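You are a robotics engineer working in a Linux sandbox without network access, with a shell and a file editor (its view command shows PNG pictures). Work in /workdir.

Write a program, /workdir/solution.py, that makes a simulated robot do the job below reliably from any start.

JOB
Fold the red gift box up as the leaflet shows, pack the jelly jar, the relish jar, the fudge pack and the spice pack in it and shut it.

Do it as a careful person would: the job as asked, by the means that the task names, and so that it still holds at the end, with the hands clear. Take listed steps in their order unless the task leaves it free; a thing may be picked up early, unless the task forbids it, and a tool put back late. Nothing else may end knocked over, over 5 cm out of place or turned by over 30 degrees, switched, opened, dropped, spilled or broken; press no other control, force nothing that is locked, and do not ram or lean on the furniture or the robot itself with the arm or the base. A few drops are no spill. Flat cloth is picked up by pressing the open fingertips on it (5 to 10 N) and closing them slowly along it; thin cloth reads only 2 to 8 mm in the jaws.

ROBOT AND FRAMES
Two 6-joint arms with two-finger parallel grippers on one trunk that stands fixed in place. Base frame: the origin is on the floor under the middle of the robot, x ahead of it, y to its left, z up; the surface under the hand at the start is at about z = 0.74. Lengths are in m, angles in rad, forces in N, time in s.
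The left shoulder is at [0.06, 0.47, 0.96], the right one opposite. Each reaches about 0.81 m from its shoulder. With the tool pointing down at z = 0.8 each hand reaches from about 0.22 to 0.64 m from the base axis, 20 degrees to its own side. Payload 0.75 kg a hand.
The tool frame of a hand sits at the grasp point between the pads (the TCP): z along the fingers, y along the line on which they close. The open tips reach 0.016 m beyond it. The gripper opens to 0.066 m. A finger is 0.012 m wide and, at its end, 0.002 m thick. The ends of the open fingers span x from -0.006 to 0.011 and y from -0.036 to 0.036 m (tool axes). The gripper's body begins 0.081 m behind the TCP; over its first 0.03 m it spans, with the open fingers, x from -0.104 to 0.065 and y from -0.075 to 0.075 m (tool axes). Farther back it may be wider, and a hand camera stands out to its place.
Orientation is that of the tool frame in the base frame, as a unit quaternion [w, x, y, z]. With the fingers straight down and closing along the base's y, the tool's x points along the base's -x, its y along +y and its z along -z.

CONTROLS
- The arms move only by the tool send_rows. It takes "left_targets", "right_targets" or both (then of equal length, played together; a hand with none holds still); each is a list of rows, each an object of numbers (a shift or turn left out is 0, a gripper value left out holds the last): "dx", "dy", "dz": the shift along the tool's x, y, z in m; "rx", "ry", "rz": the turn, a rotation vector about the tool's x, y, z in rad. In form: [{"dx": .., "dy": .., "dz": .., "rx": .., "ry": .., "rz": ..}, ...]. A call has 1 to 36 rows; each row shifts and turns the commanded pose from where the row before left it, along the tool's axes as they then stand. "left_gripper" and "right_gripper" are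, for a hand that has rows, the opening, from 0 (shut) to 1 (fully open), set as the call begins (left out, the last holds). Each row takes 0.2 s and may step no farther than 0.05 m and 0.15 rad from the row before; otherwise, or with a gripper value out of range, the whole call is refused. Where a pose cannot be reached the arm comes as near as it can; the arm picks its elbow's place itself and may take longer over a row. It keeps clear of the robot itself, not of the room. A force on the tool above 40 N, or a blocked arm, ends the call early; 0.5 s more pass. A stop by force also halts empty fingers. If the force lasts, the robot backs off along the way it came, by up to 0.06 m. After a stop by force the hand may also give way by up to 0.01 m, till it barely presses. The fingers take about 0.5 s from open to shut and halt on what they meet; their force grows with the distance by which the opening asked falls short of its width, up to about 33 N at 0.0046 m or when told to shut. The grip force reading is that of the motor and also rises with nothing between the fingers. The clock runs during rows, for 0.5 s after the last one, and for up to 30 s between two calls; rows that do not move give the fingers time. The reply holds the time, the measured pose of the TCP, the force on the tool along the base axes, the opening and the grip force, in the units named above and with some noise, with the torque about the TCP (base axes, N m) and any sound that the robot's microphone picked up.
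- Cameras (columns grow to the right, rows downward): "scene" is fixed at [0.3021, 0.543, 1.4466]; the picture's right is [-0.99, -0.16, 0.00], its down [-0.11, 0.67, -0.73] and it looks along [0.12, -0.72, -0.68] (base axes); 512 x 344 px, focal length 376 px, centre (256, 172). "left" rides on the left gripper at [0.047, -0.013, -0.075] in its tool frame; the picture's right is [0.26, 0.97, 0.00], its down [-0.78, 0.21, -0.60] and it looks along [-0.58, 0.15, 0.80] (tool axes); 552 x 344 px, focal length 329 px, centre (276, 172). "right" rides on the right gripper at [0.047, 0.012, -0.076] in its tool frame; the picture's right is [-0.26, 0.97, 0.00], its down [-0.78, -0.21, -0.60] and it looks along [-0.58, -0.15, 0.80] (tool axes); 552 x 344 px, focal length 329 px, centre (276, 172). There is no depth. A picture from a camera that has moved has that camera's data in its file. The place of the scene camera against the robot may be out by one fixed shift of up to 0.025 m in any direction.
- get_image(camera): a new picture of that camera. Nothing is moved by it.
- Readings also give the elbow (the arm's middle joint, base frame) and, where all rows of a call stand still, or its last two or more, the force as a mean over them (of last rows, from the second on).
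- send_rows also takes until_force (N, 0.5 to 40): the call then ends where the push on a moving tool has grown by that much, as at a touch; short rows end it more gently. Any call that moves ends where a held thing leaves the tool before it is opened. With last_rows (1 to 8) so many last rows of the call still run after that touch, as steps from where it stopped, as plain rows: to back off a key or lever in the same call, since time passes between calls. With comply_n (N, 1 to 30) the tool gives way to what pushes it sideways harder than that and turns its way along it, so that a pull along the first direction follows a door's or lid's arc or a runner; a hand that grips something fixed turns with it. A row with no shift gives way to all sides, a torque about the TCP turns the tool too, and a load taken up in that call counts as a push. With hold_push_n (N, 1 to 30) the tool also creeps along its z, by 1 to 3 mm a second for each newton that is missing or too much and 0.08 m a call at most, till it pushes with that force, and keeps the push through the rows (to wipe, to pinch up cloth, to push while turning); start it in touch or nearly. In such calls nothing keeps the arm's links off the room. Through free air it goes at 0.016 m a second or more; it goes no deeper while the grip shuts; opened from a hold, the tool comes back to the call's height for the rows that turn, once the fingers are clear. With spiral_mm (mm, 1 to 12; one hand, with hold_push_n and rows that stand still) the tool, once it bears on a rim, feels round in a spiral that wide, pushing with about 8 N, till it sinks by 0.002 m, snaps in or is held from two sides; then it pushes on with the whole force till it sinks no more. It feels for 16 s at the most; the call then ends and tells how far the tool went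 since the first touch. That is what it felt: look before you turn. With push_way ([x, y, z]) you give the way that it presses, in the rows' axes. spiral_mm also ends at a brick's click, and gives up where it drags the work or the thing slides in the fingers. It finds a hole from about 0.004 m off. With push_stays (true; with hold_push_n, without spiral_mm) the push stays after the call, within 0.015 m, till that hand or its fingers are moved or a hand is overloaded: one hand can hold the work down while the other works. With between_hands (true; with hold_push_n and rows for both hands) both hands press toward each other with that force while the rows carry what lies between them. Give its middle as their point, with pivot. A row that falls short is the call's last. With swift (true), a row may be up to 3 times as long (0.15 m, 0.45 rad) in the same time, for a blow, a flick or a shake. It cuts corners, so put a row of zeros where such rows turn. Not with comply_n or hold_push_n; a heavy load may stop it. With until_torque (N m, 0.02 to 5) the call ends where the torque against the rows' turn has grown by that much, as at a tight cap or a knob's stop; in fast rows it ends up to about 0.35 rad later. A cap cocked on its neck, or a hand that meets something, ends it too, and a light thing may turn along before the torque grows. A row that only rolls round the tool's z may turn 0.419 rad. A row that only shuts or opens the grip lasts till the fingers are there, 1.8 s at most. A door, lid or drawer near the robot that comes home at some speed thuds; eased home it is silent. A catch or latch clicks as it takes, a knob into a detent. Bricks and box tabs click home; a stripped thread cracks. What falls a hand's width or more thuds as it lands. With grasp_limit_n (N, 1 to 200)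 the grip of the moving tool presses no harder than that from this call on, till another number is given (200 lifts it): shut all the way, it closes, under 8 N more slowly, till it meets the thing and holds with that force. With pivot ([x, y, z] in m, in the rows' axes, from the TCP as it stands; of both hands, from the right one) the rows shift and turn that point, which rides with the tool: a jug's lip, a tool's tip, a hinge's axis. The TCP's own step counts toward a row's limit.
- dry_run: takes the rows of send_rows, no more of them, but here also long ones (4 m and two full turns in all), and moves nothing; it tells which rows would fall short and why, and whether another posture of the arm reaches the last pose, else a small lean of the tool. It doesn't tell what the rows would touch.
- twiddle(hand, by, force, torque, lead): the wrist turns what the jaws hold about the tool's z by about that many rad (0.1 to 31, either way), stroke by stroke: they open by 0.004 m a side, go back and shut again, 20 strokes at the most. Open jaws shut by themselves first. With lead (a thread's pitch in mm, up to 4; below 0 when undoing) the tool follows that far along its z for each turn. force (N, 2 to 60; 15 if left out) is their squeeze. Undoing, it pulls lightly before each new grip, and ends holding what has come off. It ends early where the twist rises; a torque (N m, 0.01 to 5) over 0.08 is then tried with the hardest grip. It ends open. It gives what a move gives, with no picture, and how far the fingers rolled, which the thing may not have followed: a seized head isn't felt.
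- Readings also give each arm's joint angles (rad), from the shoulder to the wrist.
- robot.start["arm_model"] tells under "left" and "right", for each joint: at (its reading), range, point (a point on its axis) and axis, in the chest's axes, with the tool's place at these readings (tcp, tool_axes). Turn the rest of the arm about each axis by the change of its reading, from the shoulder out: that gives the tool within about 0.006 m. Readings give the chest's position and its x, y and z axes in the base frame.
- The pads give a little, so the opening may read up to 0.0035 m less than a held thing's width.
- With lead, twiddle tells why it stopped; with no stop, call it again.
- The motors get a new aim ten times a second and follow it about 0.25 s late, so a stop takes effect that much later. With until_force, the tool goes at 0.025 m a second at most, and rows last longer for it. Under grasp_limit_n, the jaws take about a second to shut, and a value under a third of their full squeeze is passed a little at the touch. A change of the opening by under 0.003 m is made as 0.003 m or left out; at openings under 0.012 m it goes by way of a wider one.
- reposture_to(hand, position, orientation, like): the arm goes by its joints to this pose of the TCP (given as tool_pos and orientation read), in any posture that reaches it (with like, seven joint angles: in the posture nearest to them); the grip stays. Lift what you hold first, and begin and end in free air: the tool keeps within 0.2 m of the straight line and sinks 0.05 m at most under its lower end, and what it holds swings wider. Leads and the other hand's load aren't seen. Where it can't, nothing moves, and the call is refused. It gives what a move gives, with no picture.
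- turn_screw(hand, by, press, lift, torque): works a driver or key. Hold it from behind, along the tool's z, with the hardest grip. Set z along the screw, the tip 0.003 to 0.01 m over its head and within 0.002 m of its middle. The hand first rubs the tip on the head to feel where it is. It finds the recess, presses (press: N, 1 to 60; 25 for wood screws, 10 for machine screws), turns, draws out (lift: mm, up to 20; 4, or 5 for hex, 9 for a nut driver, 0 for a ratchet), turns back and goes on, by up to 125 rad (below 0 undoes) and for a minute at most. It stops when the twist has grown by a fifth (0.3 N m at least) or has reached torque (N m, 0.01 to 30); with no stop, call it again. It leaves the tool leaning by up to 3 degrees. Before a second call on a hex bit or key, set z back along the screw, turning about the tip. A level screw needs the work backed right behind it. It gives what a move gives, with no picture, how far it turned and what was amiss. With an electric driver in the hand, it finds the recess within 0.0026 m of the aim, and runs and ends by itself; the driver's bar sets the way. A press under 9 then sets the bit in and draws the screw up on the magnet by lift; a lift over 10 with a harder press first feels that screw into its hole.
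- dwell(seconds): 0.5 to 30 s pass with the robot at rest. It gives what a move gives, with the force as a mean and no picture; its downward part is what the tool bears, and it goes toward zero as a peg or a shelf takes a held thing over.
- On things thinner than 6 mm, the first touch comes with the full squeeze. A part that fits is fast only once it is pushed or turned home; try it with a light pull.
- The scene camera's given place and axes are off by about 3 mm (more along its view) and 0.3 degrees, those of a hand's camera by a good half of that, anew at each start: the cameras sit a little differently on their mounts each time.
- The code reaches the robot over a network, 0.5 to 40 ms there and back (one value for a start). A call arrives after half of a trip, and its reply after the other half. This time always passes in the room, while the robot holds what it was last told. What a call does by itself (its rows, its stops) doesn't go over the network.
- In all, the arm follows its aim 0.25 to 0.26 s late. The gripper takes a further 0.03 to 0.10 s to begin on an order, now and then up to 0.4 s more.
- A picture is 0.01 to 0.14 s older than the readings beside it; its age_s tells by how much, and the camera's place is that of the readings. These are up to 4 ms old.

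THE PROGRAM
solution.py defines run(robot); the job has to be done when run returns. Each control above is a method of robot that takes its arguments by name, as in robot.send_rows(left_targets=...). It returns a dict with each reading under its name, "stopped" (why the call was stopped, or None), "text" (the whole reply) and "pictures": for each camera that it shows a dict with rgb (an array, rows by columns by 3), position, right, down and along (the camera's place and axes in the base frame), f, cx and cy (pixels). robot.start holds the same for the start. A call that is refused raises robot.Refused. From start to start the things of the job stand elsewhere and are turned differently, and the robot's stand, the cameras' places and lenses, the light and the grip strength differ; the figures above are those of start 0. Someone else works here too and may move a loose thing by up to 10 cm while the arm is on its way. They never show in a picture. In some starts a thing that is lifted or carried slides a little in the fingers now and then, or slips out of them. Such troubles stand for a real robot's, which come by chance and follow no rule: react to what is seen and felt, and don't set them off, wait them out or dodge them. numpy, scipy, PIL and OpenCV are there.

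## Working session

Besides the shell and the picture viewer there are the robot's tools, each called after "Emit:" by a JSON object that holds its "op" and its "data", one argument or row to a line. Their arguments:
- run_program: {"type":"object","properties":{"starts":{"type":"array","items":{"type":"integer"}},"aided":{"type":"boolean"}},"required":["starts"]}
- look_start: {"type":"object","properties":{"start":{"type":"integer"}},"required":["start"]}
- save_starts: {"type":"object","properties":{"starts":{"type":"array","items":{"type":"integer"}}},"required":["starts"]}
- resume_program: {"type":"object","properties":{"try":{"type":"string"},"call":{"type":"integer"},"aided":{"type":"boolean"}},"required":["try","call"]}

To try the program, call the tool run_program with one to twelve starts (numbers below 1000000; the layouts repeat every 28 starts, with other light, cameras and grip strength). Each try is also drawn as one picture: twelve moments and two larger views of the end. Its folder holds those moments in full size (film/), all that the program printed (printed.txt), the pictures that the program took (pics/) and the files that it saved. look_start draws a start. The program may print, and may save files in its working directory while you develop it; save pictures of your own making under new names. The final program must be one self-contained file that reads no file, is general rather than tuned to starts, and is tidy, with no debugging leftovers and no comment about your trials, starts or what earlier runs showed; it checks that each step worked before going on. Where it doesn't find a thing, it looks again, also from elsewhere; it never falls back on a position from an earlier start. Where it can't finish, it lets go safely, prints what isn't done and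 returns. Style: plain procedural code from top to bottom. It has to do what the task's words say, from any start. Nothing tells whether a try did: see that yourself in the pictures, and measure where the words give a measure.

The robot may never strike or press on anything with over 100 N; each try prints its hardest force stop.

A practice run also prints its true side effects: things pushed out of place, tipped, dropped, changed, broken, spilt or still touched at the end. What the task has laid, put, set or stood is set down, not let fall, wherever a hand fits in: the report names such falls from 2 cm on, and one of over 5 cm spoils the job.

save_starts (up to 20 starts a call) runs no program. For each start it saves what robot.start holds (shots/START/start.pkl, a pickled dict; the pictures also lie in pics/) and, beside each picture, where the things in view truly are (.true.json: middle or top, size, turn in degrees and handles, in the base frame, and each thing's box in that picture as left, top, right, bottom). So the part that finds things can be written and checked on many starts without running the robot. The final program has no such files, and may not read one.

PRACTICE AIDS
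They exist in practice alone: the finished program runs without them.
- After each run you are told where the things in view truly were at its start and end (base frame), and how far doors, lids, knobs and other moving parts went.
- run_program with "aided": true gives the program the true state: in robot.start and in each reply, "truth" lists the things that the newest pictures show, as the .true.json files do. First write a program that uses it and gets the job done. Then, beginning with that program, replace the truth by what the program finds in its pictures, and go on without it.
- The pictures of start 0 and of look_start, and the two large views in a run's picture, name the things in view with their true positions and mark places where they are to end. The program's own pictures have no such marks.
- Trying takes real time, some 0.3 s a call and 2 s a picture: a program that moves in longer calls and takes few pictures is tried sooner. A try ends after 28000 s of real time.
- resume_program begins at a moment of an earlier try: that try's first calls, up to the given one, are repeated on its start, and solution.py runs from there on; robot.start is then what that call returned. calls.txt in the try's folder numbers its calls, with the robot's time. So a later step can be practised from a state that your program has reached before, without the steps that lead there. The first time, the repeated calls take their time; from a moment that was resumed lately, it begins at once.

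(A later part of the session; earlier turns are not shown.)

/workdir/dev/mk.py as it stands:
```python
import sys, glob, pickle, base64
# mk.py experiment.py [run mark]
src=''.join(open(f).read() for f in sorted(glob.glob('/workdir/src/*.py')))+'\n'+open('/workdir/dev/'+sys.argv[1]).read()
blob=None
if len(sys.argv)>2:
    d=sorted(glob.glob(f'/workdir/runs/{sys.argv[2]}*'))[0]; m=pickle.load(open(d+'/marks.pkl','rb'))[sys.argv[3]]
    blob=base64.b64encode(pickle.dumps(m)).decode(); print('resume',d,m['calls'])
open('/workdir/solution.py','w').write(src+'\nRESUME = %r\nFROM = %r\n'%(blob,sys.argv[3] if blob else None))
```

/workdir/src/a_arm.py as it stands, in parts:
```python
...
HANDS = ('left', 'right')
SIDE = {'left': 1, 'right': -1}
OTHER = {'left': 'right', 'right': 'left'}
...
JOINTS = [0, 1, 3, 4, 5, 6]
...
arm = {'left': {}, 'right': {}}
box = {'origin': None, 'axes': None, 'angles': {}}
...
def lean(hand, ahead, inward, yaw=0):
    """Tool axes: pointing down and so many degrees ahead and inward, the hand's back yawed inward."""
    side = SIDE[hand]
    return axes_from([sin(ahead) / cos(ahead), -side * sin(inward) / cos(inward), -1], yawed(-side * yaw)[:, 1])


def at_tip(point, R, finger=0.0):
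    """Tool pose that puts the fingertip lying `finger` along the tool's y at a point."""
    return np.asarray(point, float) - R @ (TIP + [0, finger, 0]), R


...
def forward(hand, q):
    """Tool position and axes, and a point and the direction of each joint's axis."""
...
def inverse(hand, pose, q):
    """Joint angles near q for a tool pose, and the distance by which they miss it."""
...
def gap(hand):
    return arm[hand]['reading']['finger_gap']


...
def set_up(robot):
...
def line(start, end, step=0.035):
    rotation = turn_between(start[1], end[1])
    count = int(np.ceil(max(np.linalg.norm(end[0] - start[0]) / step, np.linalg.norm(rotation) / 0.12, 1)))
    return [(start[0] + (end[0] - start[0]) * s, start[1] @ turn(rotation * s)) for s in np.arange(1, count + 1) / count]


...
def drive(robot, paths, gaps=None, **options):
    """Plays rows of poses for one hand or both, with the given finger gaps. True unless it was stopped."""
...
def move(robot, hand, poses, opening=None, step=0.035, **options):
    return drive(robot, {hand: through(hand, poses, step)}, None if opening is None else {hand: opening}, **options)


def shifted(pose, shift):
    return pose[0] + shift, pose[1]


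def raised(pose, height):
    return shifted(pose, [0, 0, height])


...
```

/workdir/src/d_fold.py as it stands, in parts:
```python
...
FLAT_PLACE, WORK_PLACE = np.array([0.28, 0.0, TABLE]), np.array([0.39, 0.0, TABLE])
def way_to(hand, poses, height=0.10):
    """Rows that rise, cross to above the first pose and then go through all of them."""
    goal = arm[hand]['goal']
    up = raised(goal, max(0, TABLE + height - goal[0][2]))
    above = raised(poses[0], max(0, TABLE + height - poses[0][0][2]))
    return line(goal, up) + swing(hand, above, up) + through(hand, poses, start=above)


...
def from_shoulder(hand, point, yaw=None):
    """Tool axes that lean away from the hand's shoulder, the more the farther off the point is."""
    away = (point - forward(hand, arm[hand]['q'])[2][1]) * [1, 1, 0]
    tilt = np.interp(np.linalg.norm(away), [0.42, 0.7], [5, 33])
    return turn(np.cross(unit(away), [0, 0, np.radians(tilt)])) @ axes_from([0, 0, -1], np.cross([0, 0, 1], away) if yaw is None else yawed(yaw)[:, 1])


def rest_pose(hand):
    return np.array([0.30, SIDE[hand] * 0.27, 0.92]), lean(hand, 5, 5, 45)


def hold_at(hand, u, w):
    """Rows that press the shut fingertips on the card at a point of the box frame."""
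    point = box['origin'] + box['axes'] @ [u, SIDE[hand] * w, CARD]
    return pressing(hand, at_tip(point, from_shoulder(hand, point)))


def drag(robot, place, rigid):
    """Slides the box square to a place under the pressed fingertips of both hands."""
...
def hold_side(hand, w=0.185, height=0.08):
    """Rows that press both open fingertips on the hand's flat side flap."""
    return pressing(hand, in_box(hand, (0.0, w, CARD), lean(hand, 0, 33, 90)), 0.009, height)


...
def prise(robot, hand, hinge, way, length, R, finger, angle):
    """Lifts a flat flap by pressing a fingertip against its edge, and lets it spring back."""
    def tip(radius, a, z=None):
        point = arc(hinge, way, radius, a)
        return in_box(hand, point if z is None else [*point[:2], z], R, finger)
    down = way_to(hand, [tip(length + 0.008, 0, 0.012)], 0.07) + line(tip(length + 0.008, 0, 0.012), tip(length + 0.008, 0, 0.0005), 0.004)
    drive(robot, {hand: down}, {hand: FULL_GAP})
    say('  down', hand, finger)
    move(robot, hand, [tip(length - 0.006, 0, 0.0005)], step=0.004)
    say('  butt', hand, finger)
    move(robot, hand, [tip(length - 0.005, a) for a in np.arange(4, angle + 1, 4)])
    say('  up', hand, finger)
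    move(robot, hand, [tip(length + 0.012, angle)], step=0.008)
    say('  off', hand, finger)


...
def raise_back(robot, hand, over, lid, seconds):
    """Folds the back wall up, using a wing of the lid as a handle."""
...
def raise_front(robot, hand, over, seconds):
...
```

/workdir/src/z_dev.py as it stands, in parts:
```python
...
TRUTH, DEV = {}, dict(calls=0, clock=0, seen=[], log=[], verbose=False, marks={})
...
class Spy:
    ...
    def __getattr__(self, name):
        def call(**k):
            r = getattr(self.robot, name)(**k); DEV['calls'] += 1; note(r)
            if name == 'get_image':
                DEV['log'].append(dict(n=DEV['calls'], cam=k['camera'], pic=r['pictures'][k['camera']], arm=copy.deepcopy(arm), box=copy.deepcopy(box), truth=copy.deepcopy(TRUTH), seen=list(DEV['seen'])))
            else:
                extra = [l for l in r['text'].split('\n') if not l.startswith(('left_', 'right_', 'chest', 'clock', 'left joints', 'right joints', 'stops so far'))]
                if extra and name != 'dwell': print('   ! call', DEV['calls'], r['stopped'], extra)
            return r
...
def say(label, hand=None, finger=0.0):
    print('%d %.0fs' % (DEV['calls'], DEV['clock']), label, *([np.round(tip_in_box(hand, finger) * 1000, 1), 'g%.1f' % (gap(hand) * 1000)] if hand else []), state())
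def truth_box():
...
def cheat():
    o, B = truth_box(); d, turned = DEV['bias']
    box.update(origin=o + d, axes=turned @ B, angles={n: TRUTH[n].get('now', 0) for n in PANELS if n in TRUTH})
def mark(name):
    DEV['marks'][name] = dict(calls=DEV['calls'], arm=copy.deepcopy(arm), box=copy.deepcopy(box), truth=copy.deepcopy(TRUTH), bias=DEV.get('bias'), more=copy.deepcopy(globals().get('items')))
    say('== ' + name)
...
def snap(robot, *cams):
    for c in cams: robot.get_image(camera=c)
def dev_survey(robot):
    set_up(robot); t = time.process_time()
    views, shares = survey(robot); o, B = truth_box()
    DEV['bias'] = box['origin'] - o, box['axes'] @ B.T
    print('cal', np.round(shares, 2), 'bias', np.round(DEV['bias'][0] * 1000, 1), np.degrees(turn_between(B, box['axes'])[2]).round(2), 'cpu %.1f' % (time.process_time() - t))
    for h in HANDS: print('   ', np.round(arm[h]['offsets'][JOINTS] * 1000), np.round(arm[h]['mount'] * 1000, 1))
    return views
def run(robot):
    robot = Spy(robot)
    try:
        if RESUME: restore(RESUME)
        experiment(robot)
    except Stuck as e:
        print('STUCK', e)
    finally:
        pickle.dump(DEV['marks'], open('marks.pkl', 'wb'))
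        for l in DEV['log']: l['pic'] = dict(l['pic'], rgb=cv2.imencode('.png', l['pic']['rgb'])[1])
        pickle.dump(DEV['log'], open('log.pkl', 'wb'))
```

View /workdir/v/a.png

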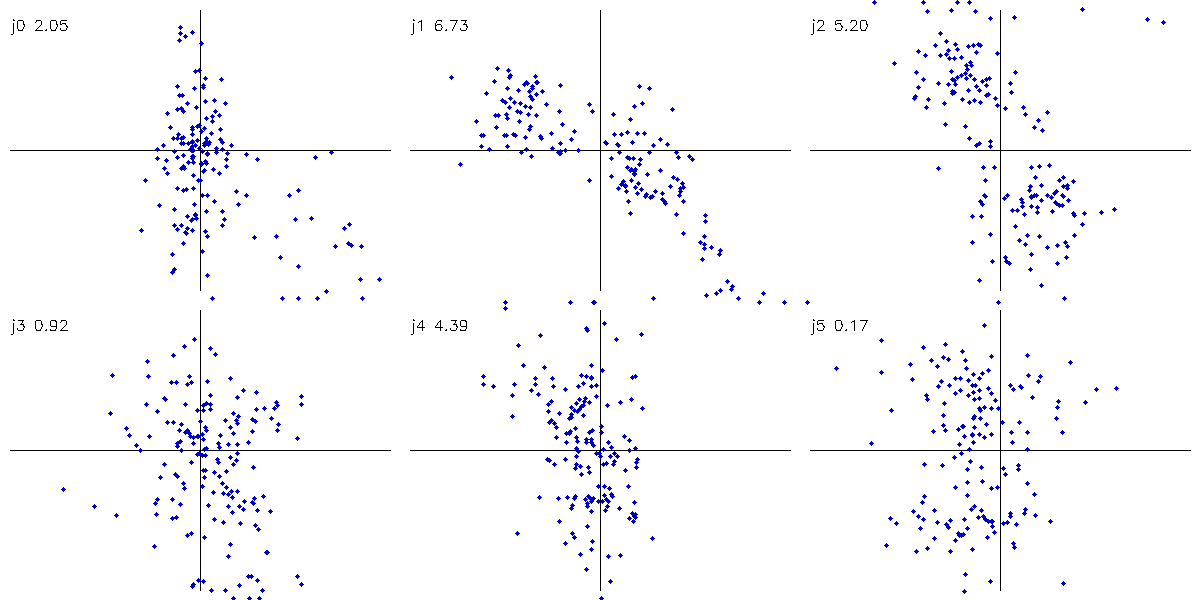

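```bash
cd /workdir; python3 - <<'E'
import re
s=open('src/z_dev.py').read()
s=s.replace("""            else:
                extra =""","""            else:
                DEV['moves'].append(dict(n=DEV['calls'], r={a: b for a, b in r.items() if a not in ('pictures', 'truth', 'text')}, cmd={h: copy.deepcopy(arm[h]['command']) for h in HANDS}, goal={h: copy.deepcopy(arm[h]['goal']) for h in HANDS}, way={h: arm[h]['way'].copy() for h in HANDS}, off={h: arm[h]['offsets'].copy() for h in HANDS}))
                extra =""")
s=s.replace("log=[],","log=[], moves=[],")
s=s.replace("print('   ! call', DEV['calls'], r['stopped'], extra)","print('   ! call', DEV['calls'], str(extra)[:170])")
s=s.replace("        pickle.dump(DEV['marks'], open('marks.pkl', 'wb'))","        pickle.dump(DEV['marks'], open('marks.pkl', 'wb')); pickle.dump(DEV['moves'], open('moves.pkl', 'wb'))")
s=s.replace("'g%.1f' % (gap(hand) * 1000)]","'g%.1f' % (gap(hand) * 1000), np.round(arm[hand]['reading']['wrist_force'])]")
open('src/z_dev.py','w').write(s)
s=open('src/d_fold.py').read()
s=s.replace("""    move(robot, hand, [tip(length - 0.006, 0, 0.0005)], step=0.004)
    say('  butt', hand, finger)
    move(robot, hand, [tip(length - 0.005, a) for a in np.arange(4, angle + 1, 4)])
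""","""    move(robot, hand, [tip(length - 0.013, 0, 0.0005)], step=0.004)
    say('  butt', hand, finger)
    for part in np.array_split(np.arange(3, angle + 1, 3), 4):
        move(robot, hand, [tip(length - np.interp(a, [0, 20], [0.012, 0.007]), a) for a in part])
        say('  a%d' % part[-1], hand, finger)
""")
s=s.replace("lean(hand, 0, 33, 90)), 0.009, height)","lean(hand, 0, 20, 90)), 0.006, height)")
open('src/d_fold.py','w').write(s)
E
cat > dev/e10.py <<'E'
def experiment(robot):
    dev_survey(robot); snap(robot, 'scene'); mark('survey')
    for hand, (u, w) in (('right', (0.0, 0.27)), ('left', (0.13, 0.19))):
        point = box['origin'] + box['axes'] @ [u, SIDE[hand] * w, 0]
        pose = at_tip(point, from_shoulder(hand, point))
        drive(robot, {hand: way_to(hand, [raised(pose, 0.006)]), OTHER[hand]: way_to(OTHER[hand], [rest_pose(OTHER[hand])])}, {hand: 0})
        for d in ((0, 0, 2), (0, 0, -1), (0, 0, -3), (0, 0, -5), (0, 0, -7), (0, 0, -9), (3, 0, -9), (6, 0, -9), (0, 0, -9), (-6, 0, -9), (0, 0, -9), (0, 3, -9), (0, 6, -9), (0, -6, -9), (0, 0, -9), (0, 0, -5), (0, 0, 10)):
            p = shifted(pose, np.array(d) / 1000); drive(robot, {hand: [p, p, p, p]}); say(str(d), hand)
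    drive(robot, {h: way_to(h, [rest_pose(h)]) for h in HANDS})
    fold(robot)
def fold(robot):
    over, secs = {0: (155, 15), 1: (165, 15)}[int(box['origin'][0] < 0.298)]
    drive(robot, {h: hold_at(h, 0.11, 0.095) for h in HANDS}, dict.fromkeys(HANDS, 0)); drag(robot, FLAT_PLACE, False); cheat(); mark('dragged')
    raise_back(robot, 'left', over, -60, secs); snap(robot, 'scene'); mark('back')
    cheat(); drive(robot, {'left': hold_side('left')}); say('hold', 'left'); drag(robot, WORK_PLACE + [0.015, 0, 0], True); cheat(); mark('work')
    raise_front(robot, 'right', over, secs); snap(robot, 'scene'); mark('front')
E
python3 dev/mk.py e10.py
```

```text
(no output)
```

Emit:
{"op": "run_program", "data": {
  "starts": [26],
  "aided": true
}}

```text
start 26: the program crashed; ended at 93 s after 69 calls; force stops 17, the hardest at 53 N; side effects: gift box right inner is still touched; gift fudge is still touched; picture: runs/016_start26/film.png
truly, at the start (base frame, m): red gift box middle [0.29, 0.01, 0.741], turned -94.0 degrees; jelly jar middle [0.463, 0.303, 0.76], turned 85.0 degrees; red gift box inside top [0.294, 0.01, 0.743], turned -94.0 degrees; relish jar middle [0.591, -0.229, 0.76], turned 155.0 degrees; fudge pack middle [0.525, 0.207, 0.75], turned 11.0 degrees; spice pack middle [0.387, -0.268, 0.75], turned -146.0 degrees; red gift box right back ear middle [0.376, -0.12, 0.741], turned to 0.0 degrees (shut 90.0, open 0.0); red gift box right wall top middle [0.277, -0.156, 0.741], turned to 0.0 degrees (shut 90.0, open 0.0); red gift box right inner wall middle [0.275, -0.191, 0.741], turned to 0.0 degrees (shut 90.0, open 0.0); red gift box right outer wall middle [0.28, -0.12, 0.741], turned to 0.0 degrees (shut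 90.0, open 0.0); red gift box right lid wing middle [0.474, -0.115, 0.741], turned to 0.0 degrees (shut 90.0, open 0.0); red gift box left outer wall middle [0.3, 0.141, 0.741], turned to 0.0 degrees (shut 90.0, open 0.0); red gift box left wall top middle [0.303, 0.177, 0.741], turned to 0.0 degrees (shut 90.0, open 0.0); red gift box left inner wall middle [0.305, 0.212, 0.741], turned to 0.0 degrees (shut 90.0, open 0.0); red gift box left back ear middle [0.394, 0.127, 0.741], turned to 0.0 degrees (shut 90.0, open 0.0); red gift box back wall middle [0.386, 0.003, 0.741], turned to -0.0 degrees (shut 90.0, open 0.0)
truly, at the end (base frame, m): red gift box middle [0.301, 0.007, 0.742], turned -93.0 degrees; jelly jar middle [0.463, 0.303, 0.76], turned 85.0 degrees; red gift box inside top [0.305, 0.007, 0.743], turned -93.0 degrees; relish jar middle [0.591, -0.229, 0.76], turned 155.0 degrees; fudge pack middle [0.528, 0.195, 0.75], turned 8.0 degrees; spice pack middle [0.387, -0.268, 0.75], turned -146.0 degrees; red gift box right wall top middle [0.293, -0.159, 0.741], turned to -0.7 degrees (shut 90.0, open 0.0); red gift box left lid wing middle [0.499, 0.109, 0.742], turned to 1.1 degrees (shut 90.0, open 0.0); red gift box right inner wall middle [0.291, -0.195, 0.741], turned to 0.8 degrees (shut 90.0, open 0.0); red gift box right outer wall middle [0.295, -0.124, 0.741], turned to -0.0 degrees (shut 90.0, open 0.0); red gift box right front ear middle [0.2, -0.111, 0.742], turned to 0.1 degrees (shut 90.0, open 0.0); red gift box left back ear middle [0.403, 0.126, 0.742], turned to 0.0 degrees (shut 90.0, open 0.0); red gift box right back ear middle [0.39, -0.121, 0.742], turned to 0.1 degrees (shut 90.0, open 0.0); red gift box lid middle [0.493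, -0.003, 0.742], turned to 0.0 degrees (shut 90.0, open 0.0); red gift box tuck flap middle [0.584, -0.007, 0.742], turned to 0.3 degrees (shut 90.0, open 0.0); red gift box back wall middle [0.398, 0.002, 0.742], turned to -0.0 degrees (shut 90.0, open 0.0)
truly, parts that move: red gift box right back ear turns from 90 (shut) to 0 (open) degrees: 0 at the start, 0 to 0.1 on the way, 0.1 at the end; red gift box right wall top turns from 90 (shut) to 0 (open) degrees: 0 at the start, -0.7 to 0 on the way, -0.7 at the end; red gift box right inner wall turns from 90 (shut) to 0 (open) degrees: 0 at the start, 0 to 0.8 on the way, 0.8 at the end; red gift box right outer wall turns from 90 (shut) to 0 (open) degrees: 0 at the start, 0 to 0 on the way, -0 at the end; red gift box right lid wing turns from 90 (shut) to 0 (open) degrees: 0 at the start, 0 to 0.2 on the way, 0.2 at the end; red gift box left outer wall turns from 90 (shut) to 0 (open) degrees: 0 at the start, 0 to 0 on the way, -0 at the end; red gift box left wall top turns from 90 (shut) to 0 (open) degrees: 0 at the start, 0 to 0 on the way, -0 at the end; red gift box left inner wall turns from 90 (shut) to 0 (open) degrees: 0 at the start, 0 to 0 on the way, -0 at the end
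49 55s (0, 0, -9) [127.9 189.5   0. ] g0.0 [-20.  15.  27.]  | 290 10 741 y-4 t0
50 56s (0, 3, -9) [127.7 189.5   0.1] g0.0 [-4.  1. 16.]  | 290 10 741 y-4 t0
51 57s (0, 6, -9) [127.7 189.4   0.2] g0.0 [-3. -1. 14.]  | 290 10 741 y-4 t0
   ! call 52 ['stopped in row 3 (left hand): the force on the tool passed its limit at 40 N (the readings are from after the stop); the commanded pose is now the measured one']
52 58s (0, -6, -9) [127.5 189.3   0.2] g0.0 [ 3. -3.  6.]  | 290 10 741 y-4 t0
53 60s (0, 0, -9) [127.9 189.4  -0. ] g0.0 [-10.   7.  32.]  | 290 10 741 y-4 t0
54 61s (0, 0, -5) [127.6 189.4   0.2] g0.0 [ 1. -1.  9.]  | 290 10 741 y-4 t0
55 62s (0, 0, 10) [127.5 190.7   5.7] g0.0 [ 8. -7. -9.]  | 290 10 741 y-4 t0
   ! call 57 ['stopped in row 13 (right hand): the force on the tool passed its limit at 40 N (the readings are from after the stop); the commanded pose is now the measured one']
58 70s == dragged  | 285 6 741 y-2 t0
60 77s   down [199.8 151.6   0.5] g66.1 [-12.   9.  13.]  | 290 9 742 y-2 t0
61 79s   butt [208.7 143.2   0.6] g66.1 [-18.  18.  12.]  | 291 10 742 y-2 t0
62 81s   a18 [203.  136.4   7.7] g66.1 [11. -9. -8.]  | 291 10 742 y-2 t0
63 82s   a33 [201.5 129.1  18.7] g66.1 [ 3. -3. -8.]  | 291 10 742 y-2 t0
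64 84s   a48 [201.5 120.5  28.3] g66.1 [ 0. -0. -5.]  | 291 10 742 y-2 t0
65 86s   a63 [203.  109.1  41.9] g66.1 [-13.  13.   2.]  | 291 10 742 y-2 t0
65 86s   up [203.  109.1  41.9] g66.1 [-13.  13.   2.]  | 291 10 742 y-2 t0
66 87s   off [201.5 117.2  52.6] g66.1 [ 13. -13.  -7.]  | 291 10 742 y-2 t0
68 92s   at wing [198.5 106.3  17. ] g30.1 [-11.   7.   8.]  | 301 7 742 y-3 t0
69 93s   pinched [198.9 106.3  16.8] g0.0 [-8.  5.  7.]  | 301 7 742 y-3 t0
Traceback (most recent call last):
  File "solution.py", line 697, in run
    experiment(robot)
    ~~~~~~~~~~^^^^^^^
  File "solution.py", line 714, in experiment
    fold(robot)
    ~~~~^^^^^^^
  File "solution.py", line 718, in fold
    raise_back(robot, 'left', over, -60, secs); snap(robot, 'scene'); mark('back')
    ~~~~~~~~~~^^^^^^^^^^^^^^^^^^^^^^^^^^^^^^^^
  File "solution.py", line 598, in raise_back
    M['angles'] = (lambda s: dict(zip(('back', 'lid', hand + ' wing'), a + (b - a) * s))) if 'M' in globals() else None
    ^
NameError: name 'M' is not defined
```

```bash
cd /workdir; head -62 runs/016_start26/printed.txt | cut -c1-110 | sed 's/ | .*//'; cat > /tmp/k2.py <<'E'
import pickle, numpy as np, sys
exec(open('/workdir/src/a_arm.py').read())
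np.set_printoptions(precision=1,suppress=True,linewidth=200)
class F: start=pickle.load(open('/workdir/shots/26/start.pkl','rb'))
set_up(F)
for l in pickle.load(open('/workdir/runs/016_start26/moves.pkl','rb')):
    n=l['n']
    if n<20: continue
    r=l['r']; h='right' if n<38 else 'left'
    q=np.array(r[h+'_joint angles']); qc,miss=inverse(h,l['cmd'][h],q); qr=inverse(h,(np.array(r[h+'_tool_pos']),Rotation.from_quat(np.roll(r[h+'_orientation'],-1)).as_matrix()),q)[0]
    p,R,pts,ax=forward(h,q); J=np.hstack([np.cross(ax,p-pts),ax])
    tau=J@np.r_[r[h+'_wrist_force'],r[h+'_moment']]
    print(n,'S' if r['stopped'] else ' ',(qc-q)[JOINTS]*1000,tau,np.array(r[h+'_wrist_force']),r[h+'_moment'])
E
python3 /tmp/k2.py
```

```text
cal [0.96 0.98 0.88 0.98 0.89 0.85 0.93 0.81 0.78 0.78 0.9  0.88] bias [0.1 1.9 0. ] 0.19 cpu 0.8
    [-16.   1.  -2.  32.  16. -19.] [ 0.7 -1.1  0.5  2.9  0.6  0.4]
    [ -5.  -5.  -1.  46. -13. -83.] [-0.1 -0.3  0.   0.5 -0.9 -0.4]
19 14s == survey 
21 21s (0, 0, 2) [  0.9 270.1   2.4] g0.0 [1. 1. 5.] 
22 22s (0, 0, -1) [  0.9 270.5   1.5] g0.0 [-2. -2. 15.] 
23 24s (0, 0, -3) [  1.1 270.6   1.4] g0.0 [-4. -4. 26.] 
24 25s (0, 0, -5) [  1.3 270.6   1.4] g0.0 [-7. -7. 36.] 
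   ! call 25 ['stopped in row 3 (right hand): the force on the tool passed its limit at 47 N (the readings are
25 26s (0, 0, -7) [  0.3 269.8   1.3] g2.2 [-6. -5. 28.] 
   ! call 26 ['stopped in row 3 (right hand): the force on the tool passed its limit at 49 N (the readings are
26 27s (0, 0, -9) [  0.6 270.2   1.3] g0.5 [-1. -0.  4.] 
   ! call 27 ['stopped in row 3 (right hand): the force on the tool passed its limit at 48 N (the readings are
27 28s (3, 0, -9) [  0.6 270.2   1.3] g0.5 [-1. -1.  4.] 
   ! call 28 ['stopped in row 3 (right hand): the force on the tool passed its limit at 48 N (the readings are
28 29s (6, 0, -9) [  0.7 270.2   1.3] g0.5 [ 0. -0.  6.] 
   ! call 29 ['stopped in row 3 (right hand): the force on the tool passed its limit at 48 N (the readings are
29 30s (0, 0, -9) [  0.6 270.2   1.3] g0.4 [-2. -1.  4.] 
   ! call 30 ['stopped in row 3 (right hand): the force on the tool passed its limit at 53 N (the readings are
30 31s (-6, 0, -9) [  0.7 270.2   1.4] g0.4 [-2. -2.  4.] 
   ! call 31 ['stopped in row 3 (right hand): the force on the tool passed its limit at 50 N (the readings are
31 32s (0, 0, -9) [  0.6 270.2   1.3] g0.4 [0. 0. 5.] 
   ! call 32 ['stopped in row 3 (right hand): the force on the tool passed its limit at 50 N (the readings are
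32 33s (0, 3, -9) [  0.7 270.2   1.3] g0.4 [-0. -0.  5.] 
   ! call 33 ['stopped in row 3 (right hand): the force on the tool passed its limit at 46 N (the readings are
33 34s (0, 6, -9) [  0.6 270.2   1.3] g0.4 [-0. -0.  6.] 
   ! call 34 ['stopped in row 3 (right hand): the force on the tool passed its limit at 47 N (the readings are
34 35s (0, -6, -9) [  0.7 270.2   1.4] g0.4 [-2. -1.  4.] 
   ! call 35 ['stopped in row 3 (right hand): the force on the tool passed its limit at 50 N (the readings are
35 36s (0, 0, -9) [  0.7 270.2   1.3] g0.4 [1. 1. 4.] 
   ! call 36 ['stopped in row 4 (right hand): the force on the tool passed its limit at 40 N (the readings are
36 37s (0, 0, -5) [  0.7 270.2   1.3] g0.4 [-1. -0.  4.] 
37 38s (0, 0, 10) [  0.3 270.7   9. ] g0.0 [-0. -1. -9.] 
39 42s (0, 0, 2) [127.6 190.5   0.2] g0.0 [-2.  0. 15.] 
40 44s (0, 0, -1) [127.7 190.5   0.2] g0.0 [-6.  5. 20.] 
41 45s (0, 0, -3) [127.8 190.5   0.1] g0.0 [-8.  5. 23.] 
42 46s (0, 0, -5) [127.8 190.6   0.1] g0.0 [-16.  13.  29.] 
43 48s (0, 0, -7) [127.9 190.6   0. ] g0.0 [-18.  13.  32.] 
   ! call 44 ['stopped in row 2 (left hand): the force on the tool passed its limit at 40 N (the readings are 
44 48s (0, 0, -9) [126.8 189.2   0.6] g0.0 [-2.  1.  2.] 
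   ! call 45 ['stopped in row 4 (left hand): the force on the tool passed its limit at 40 N (the readings are 
45 50s (3, 0, -9) [127.4 189.5   0.1] g0.0 [-3.  2.  4.] 
   ! call 46 ['stopped in row 3 (left hand): the force on the tool passed its limit at 44 N (the readings are 
46 51s (6, 0, -9) [127.5 189.4   0.1] g0.0 [-2.  2.  4.] 
47 52s (0, 0, -9) [127.8 189.5  -0. ] g0.0 [-9.  6. 31.] 
48 53s (-6, 0, -9) [127.6 189.4   0.3] g0.0 [ 2. -0. 12.] 
49 55s (0, 0, -9) [127.9 189.5   0. ] g0.0 [-20.  15.  27.] 
50 56s (0, 3, -9) [127.7 189.5   0.1] g0.0 [-4.  1. 16.] 
51 57s (0, 6, -9) [127.7 189.4   0.2] g0.0 [-3. -1. 14.] 
   ! call 52 ['stopped in row 3 (left hand): the force on the tool passed its limit at 40 N (the readings are 
52 58s (0, -6, -9) [127.5 189.3   0.2] g0.0 [ 3. -3.  6.] 
53 60s (0, 0, -9) [127.9 189.4  -0. ] g0.0 [-10.   7.  32.] 
54 61s (0, 0, -5) [127.6 189.4   0.2] g0.0 [ 1. -1.  9.] 
55 62s (0, 0, 10) [127.5 190.7   5.7] g0.0 [ 8. -7. -9.] 
   ! call 57 ['stopped in row 13 (right hand): the force on the tool passed its limit at 40 N (the readings ar
58 70s == dragged 
60 77s   down [199.8 151.6   0.5] g66.1 [-12.   9.  13.] 
61 79s   butt [208.7 143.2   0.6] g66.1 [-18.  18.  12.] 
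62 81s   a18 [203.  136.4   7.7] g66.1 [11. -9. -8.] 
63 82s   a33 [201.5 129.1  18.7] g66.1 [ 3. -3. -8.] 
64 84s   a48 [201.5 120.5  28.3] g66.1 [ 0. -0. -5.] 
65 86s   a63 [203.  109.1  41.9] g66.1 [-13.  13.   2.] 
20   [-2.5 12.6  7.2  8.4 -2.8 -6.2] [ 0.1 -1.4 -1.2 -0.1 -0.2 -0.1] [1.2 1.1 4.3] [-0.15, 0.08, 0.1]
21   [-0.5 11.6  5.   6.4 -0.8 -6.3] [-0.  -1.6 -1.1 -0.1 -0.  -0.1] [1.1 0.6 5.4] [-0.21, 0.17, 0.09]
22   [-0.5 18.2  4.4  6.4 -8.2 -6.3] [-0.1 -3.6 -0.5 -0.   0.7  0. ] [-1.8 -2.2 15.3] [-0.27, 0.27, -0.02]
23   [ -0.5  25.3   3.3   8.4 -15.1  -6.3] [ 0.1 -6.1 -0.6 -0.   1.3 -0. ] [-4.4 -3.7 26.2] [-0.41, 0.39, 0.01]
24   [ -0.5  32.4   2.1   8.4 -20.   -6.3] [-0.2 -8.   0.2  0.   2.1  0.1] [-7.  -7.4 35.6] [-0.42, 0.44, -0.08]
25 S [  1.5  39.5  -1.3 -11.6 -24.8  11.7] [ 0.2 -6.4 -0.1  0.   1.6 -0. ] [-5.8 -4.7 28. ] [-0.4, 0.3, 0.01]
26 S [  3.1  46.7 -10.7   0.8 -33.6  -8.1] [ 0.  -1.2 -0.2  0.1  0.1  0.1] [-1.  -0.5  4.4] [0.08, 0.0, -0.09]
27 S [ -9.9  50.2 -18.6   8.3 -29.1 -21.8] [-0.1 -1.1 -0.2  0.1  0.1  0.1] [-0.6 -0.8  4.2] [0.07, 0.0, -0.08]
28 S [-17.2  53.7 -24.7   8.1 -26.6 -30.7] [-0.2 -1.7 -0.7  0.1  0.   0.1] [ 0.  -0.5  6. ] [0.02, 0.07, -0.12]
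29 S [  0.8  46.7 -10.7   8.4 -33.6 -14.7] [ 0.1 -1.   0.1  0.2  0.2  0.1] [-1.8 -0.7  4.1] [0.16, -0.01, -0.09]
30 S [ 17.2  44.9   9.7   7.4 -25.5   5.8] [ 0.1 -1.   0.4  0.1  0.3  0.1] [-2.3 -1.6  4.4] [0.17, -0.12, -0.09]
31 S [  0.9  48.7 -11.7   1.4 -28.6  -7.7] [-0.1 -1.5 -0.8  0.1 -0.1  0.1] [0.3 0.2 4.8] [0.01, 0.09, -0.07]
32 S [ 10.5  52.2 -19.6   1.9 -24.1  -1.9] [-0.  -1.5 -0.7  0.1 -0.1  0.1] [-0.3 -0.1  5.1] [0.07, 0.01, -0.09]
33 S [ 17.7  53.7 -26.7   5.7 -22.6   7. ] [-0.  -1.7 -0.7  0.1 -0.   0.1] [-0.3 -0.1  5.8] [0.04, 0.01, -0.08]
34 S [-15.6  44.9   9.7   5.4 -25.5 -27.5] [ 0.  -1.1  0.1  0.1  0.1  0.1] [-1.6 -1.   4.3] [0.15, -0.07, -0.09]
35 S [  3.1  50.7 -15.7  -1.  -23.6 -12.7] [-0.1 -1.5 -1.   0.1 -0.2  0.1] [0.7 0.6 4.3] [0.05, 0.08, -0.08]
36 S [  4.8  36.4 -15.   -4.6 -10.   -1.7] [ 0.1 -1.2 -0.3  0.1  0.   0.1] [-1.1 -0.2  4.3] [0.08, -0.01, -0.05]
37   [  2.1 -13.1  -7.6   3.8   6.3  -4. ] [-0.3  2.7  1.6  0.   0.1  0.1] [-0.1 -1.3 -9.2] [0.23, -0.16, -0.06]
38   [ -3.3  -3.   16.4  -8.9 -21.5   5.4] [-0.4 -2.2 -1.4 -0.  -0.1  0.1] [ 1.4 -0.2  4.9] [0.15, 0.27, 0.06]
39   [ -1.3   4.2  14.2 -10.9 -23.8   7.4] [ 0.3 -5.9 -2.3 -0.1  0.5 -0.1] [-1.6  0.4 14.6] [0.49, 0.44, -0.04]
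40   [ -1.3  11.3  13.  -10.9 -28.6   7.4] [-0.3 -7.  -1.  -0.2  1.5 -0.1] [-5.6  5.2 19.8] [0.45, 0.49, -0.08]
41   [ -1.3  16.   11.9 -10.9 -33.1   7.4] [ 0.2 -8.2 -1.  -0.   1.8 -0. ] [-7.7  5.4 23.2] [0.49, 0.57, -0.03]
42   [ -1.3  18.7  10.7 -10.9 -37.6   7.4] [-0.4 -9.1  1.7 -0.2  3.5 -0. ] [-15.6  13.1  29.3] [0.24, 0.29, -0.04]
43   [ -1.3  23.5   9.3 -10.9 -42.1   7.4] [  0.2 -10.1   1.8   0.    3.9  -0. ] [-18.   13.2  32.4] [0.29, 0.41, -0.04]
44 S [ -7.3  30.3   7.7 -10.9 -48.5   4.4] [-0.1 -0.2  0.6  0.2  0.4  0.2] [-2.   1.3  1.5] [-0.04, 0.05, 0.15]
45 S [-11.4  35.7 -10.9  -0.7 -40.5 -13.1] [ 0.1 -1.5  0.1  0.1  0.3  0.1] [-2.7  1.8  4.2] [-0.18, -0.08, 0.04]
46 S [-13.5  39.1 -19.4  -1.  -38.4  -7.1] [-0.2 -1.2  0.2  0.1  0.3  0.1] [-2.2  2.   3.6] [-0.16, -0.03, 0.05]
47   [ -7.3  32.3   4.1   0.1 -31.5  -1.5] [  0.5 -11.3  -2.1   0.2   2.1   0.1] [-9.4  5.5 31.1] [0.58, 0.85, 0.08]
48   [ 5.6 10.8  3.6 -0.4 -6.4  7.9] [-0.7 -5.2 -3.  -0.1 -0.2  0. ] [ 2.5 -0.1 11.6] [0.35, 0.53, 0.03]
49   [ -7.3  35.3 -13.5   6.8 -15.5  -9.1] [ 0.2 -7.2  4.  -0.   4.1 -0.1] [-20.   15.   26.7] [0.09, 0.13, -0.08]
50   [-12.9  12.5   0.5   5.3 -15.9 -12.9] [ 0.8 -5.9 -1.7  0.1  0.9 -0.1] [-3.8  0.8 15.9] [0.49, 0.59, -0.05]
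51   [-18.5  10.6   4.8   5.  -15.3 -17.9] [ 1.1 -5.6 -2.1  0.2  0.5 -0. ] [-2.7 -0.9 14.3] [0.48, 0.57, -0.02]
52 S [  8.3  38.4 -20.6   3.9 -25.5   5. ] [ 0.4 -3.1 -2.6 -0.1 -0.5 -0.1] [ 2.9 -3.2  6. ] [0.42, 0.38, -0.08]
53   [ -5.3  32.3   4.1   1.7 -29.5  -4.1] [  0.3 -11.2  -1.6  -0.    2.3  -0. ] [-10.2   7.1  31.5] [0.65, 0.73, -0.02]
54   [-5.3  4.9 -0.2 -5.3 -8.6  2.8] [-0.  -3.9 -2.2  0.   0.1  0. ] [ 1.2 -0.9  9.2] [0.39, 0.55, 0.02]
55   [ -1.3 -17.    0.3  -5.3  10.7   4.9] [ 0.3  1.7 -2.4  0.1 -2.1  0. ] [ 7.7 -6.7 -8.7] [-0.25, -0.27, 0.02]
56   [ 0.6 -7.9 -4.4  2.5 18.5 -5.6] [-0.   0.5 -2.4 -0.1 -2.1 -0. ] [ 7.3 -5.9 -4.1] [-0.17, -0.34, 0.0]
57 S [  2.   27.4  -0.7  10.2 -14.8  -8.6] [ 0.6 -1.6 -1.6 -0.  -0.6 -0.1] [ 1.  -2.5  2.3] [0.08, -0.04, -0.07]
58   [  1.5 -21.   -1.5   5.6   1.1  -6.1] [-0.5  2.8 -0.4 -0.2 -1.1 -0. ] [ 4.8 -3.8 -8.6] [-0.23, -0.27, -0.02]
59   [-5.  -0.9 -2.3 -0.5  6.5 -4.6] [-0.1 -0.2 -3.3 -0.1 -2.3  0. ] [ 7.8 -6.4 -2. ] [-0.18, -0.36, 0.02]
60   [ -5.4  17.1  -4.3   2.  -15.2 -11. ] [-0.  -3.3  2.4 -0.2  2.9 -0. ] [-11.7   9.4  12.6] [0.65, 0.39, 0.03]
61   [ 28.4  13.5 -13.6  -1.4 -12.4  -2.3] [-2.  -1.5  5.6 -0.5  4.5  0.2] [-17.9  18.4  11.9] [0.33, 0.08, 0.24]
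62   [ -1.1 -23.3   0.2   5.1   3.5  -2.6] [ 0.1  1.7 -2.8 -0.1 -2.7 -0.1] [10.9 -9.1 -8.5] [-0.14, -0.4, -0.06]
63   [  1.1 -24.8  -9.4  -5.5   4.4   1.2] [ 0.   3.4  0.7  0.1 -0.7  0. ] [ 2.9 -2.6 -7.7] [-0.26, -0.21, 0.04]
64   [  1.5 -12.9 -14.9  -5.5  12.1   3. ] [-0.1  2.5  1.2  0.  -0.1  0. ] [ 0.4 -0.2 -5.1] [-0.26, -0.19, 0.04]
65   [ 0.9  6.1 -7.1 -2.  -0.1 -2.2] [-0.6  1.5  4.8 -0.1  3.   0.1] [-12.7  12.7   1.7] [-0.31, -0.18, 0.03]
66   [ -6.9 -21.6  -3.5   2.9  11.5  -8.9] [ 0.6  0.9 -4.   0.1 -3.5 -0. ] [ 12.9 -12.8  -6.7] [-0.15, -0.36, 0.02]
67   [ -2.2   9.6 -13.1 -11.5  -0.2   7.7] [ 0.8 -1.2  1.6 -0.5  1.8 -0. ] [-7.5  4.   5.3] [-0.08, 0.15, -0.22]
68   [  1.4  12.7 -14.8 -13.8  -1.4   5.3] [ 1.1 -1.9  2.1 -0.5  2.5  0.1] [-11.    6.7   8.4] [-0.01, 0.21, -0.13]
69   [  1.4  12.7 -14.8 -13.8   0.6   5.3] [ 1.  -2.   1.2 -0.4  1.9 -0.1] [-8.   4.6  7.2] [0.18, 0.09, -0.24]
```

```bash
cd /workdir; cat > /tmp/k3.py <<'E'
import pickle, numpy as np, glob
exec(open('/workdir/src/a_arm.py').read())
np.set_printoptions(precision=1,suppress=True,linewidth=200)
class F: start=pickle.load(open('/workdir/shots/0/start.pkl','rb'))
set_up(F)
im=np.full((900,1200,3),255,np.uint8)
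for k,f in enumerate(sorted(glob.glob('/workdir/runs/012_start*/log.pkl'))):
    L=pickle.load(open(f,'rb')); last=None
    for l in L:
        if 'cmd' in l: last=l
        elif 's' in l:
            h=l['cam']; r=l['r']; q=np.array(r[h+'_joint angles']); qc,miss=inverse(h,last['cmd'][h],q)
            qr=inverse(h,(np.array(r[h+'_tool_pos']),Rotation.from_quat(np.roll(r[h+'_orientation'],-1)).as_matrix()),q)[0]
            p,R,pts,ax=forward(h,q); cg=p-0.1*R[:,2]
            for i,j in enumerate((1,2,4)):
                lever=np.cross(cg-pts[j],[0,0,-1])@ax[j]
                d=(qc-qr)[JOINTS[j]]; s=l['s'][JOINTS[j]]
                ox,oy=400*k+50+(150 if j==4 else 0),300*i+150
                cv2.line(im,(400*k,oy),(400*k+390,oy),(0,0,0)); cv2.line(im,(ox,oy-140),(ox,oy+140),(0,0,0))
                for t in (-20,-10,10,20): cv2.line(im,(400*k,oy-t*5),(400*k+390,oy-t*5),(220,220,220))
                cv2.circle(im,(int(ox+lever*(600)),int(oy-d*5000)),4,(200,0,0) if s>0.9 else (0,0,200) if s<-.9 else (0,160,0),-1 if h=='left' else 1)
cv2.imwrite('/workdir/v/a.png',im)
E
python3 /tmp/k3.py
```

```text
(no output)
```

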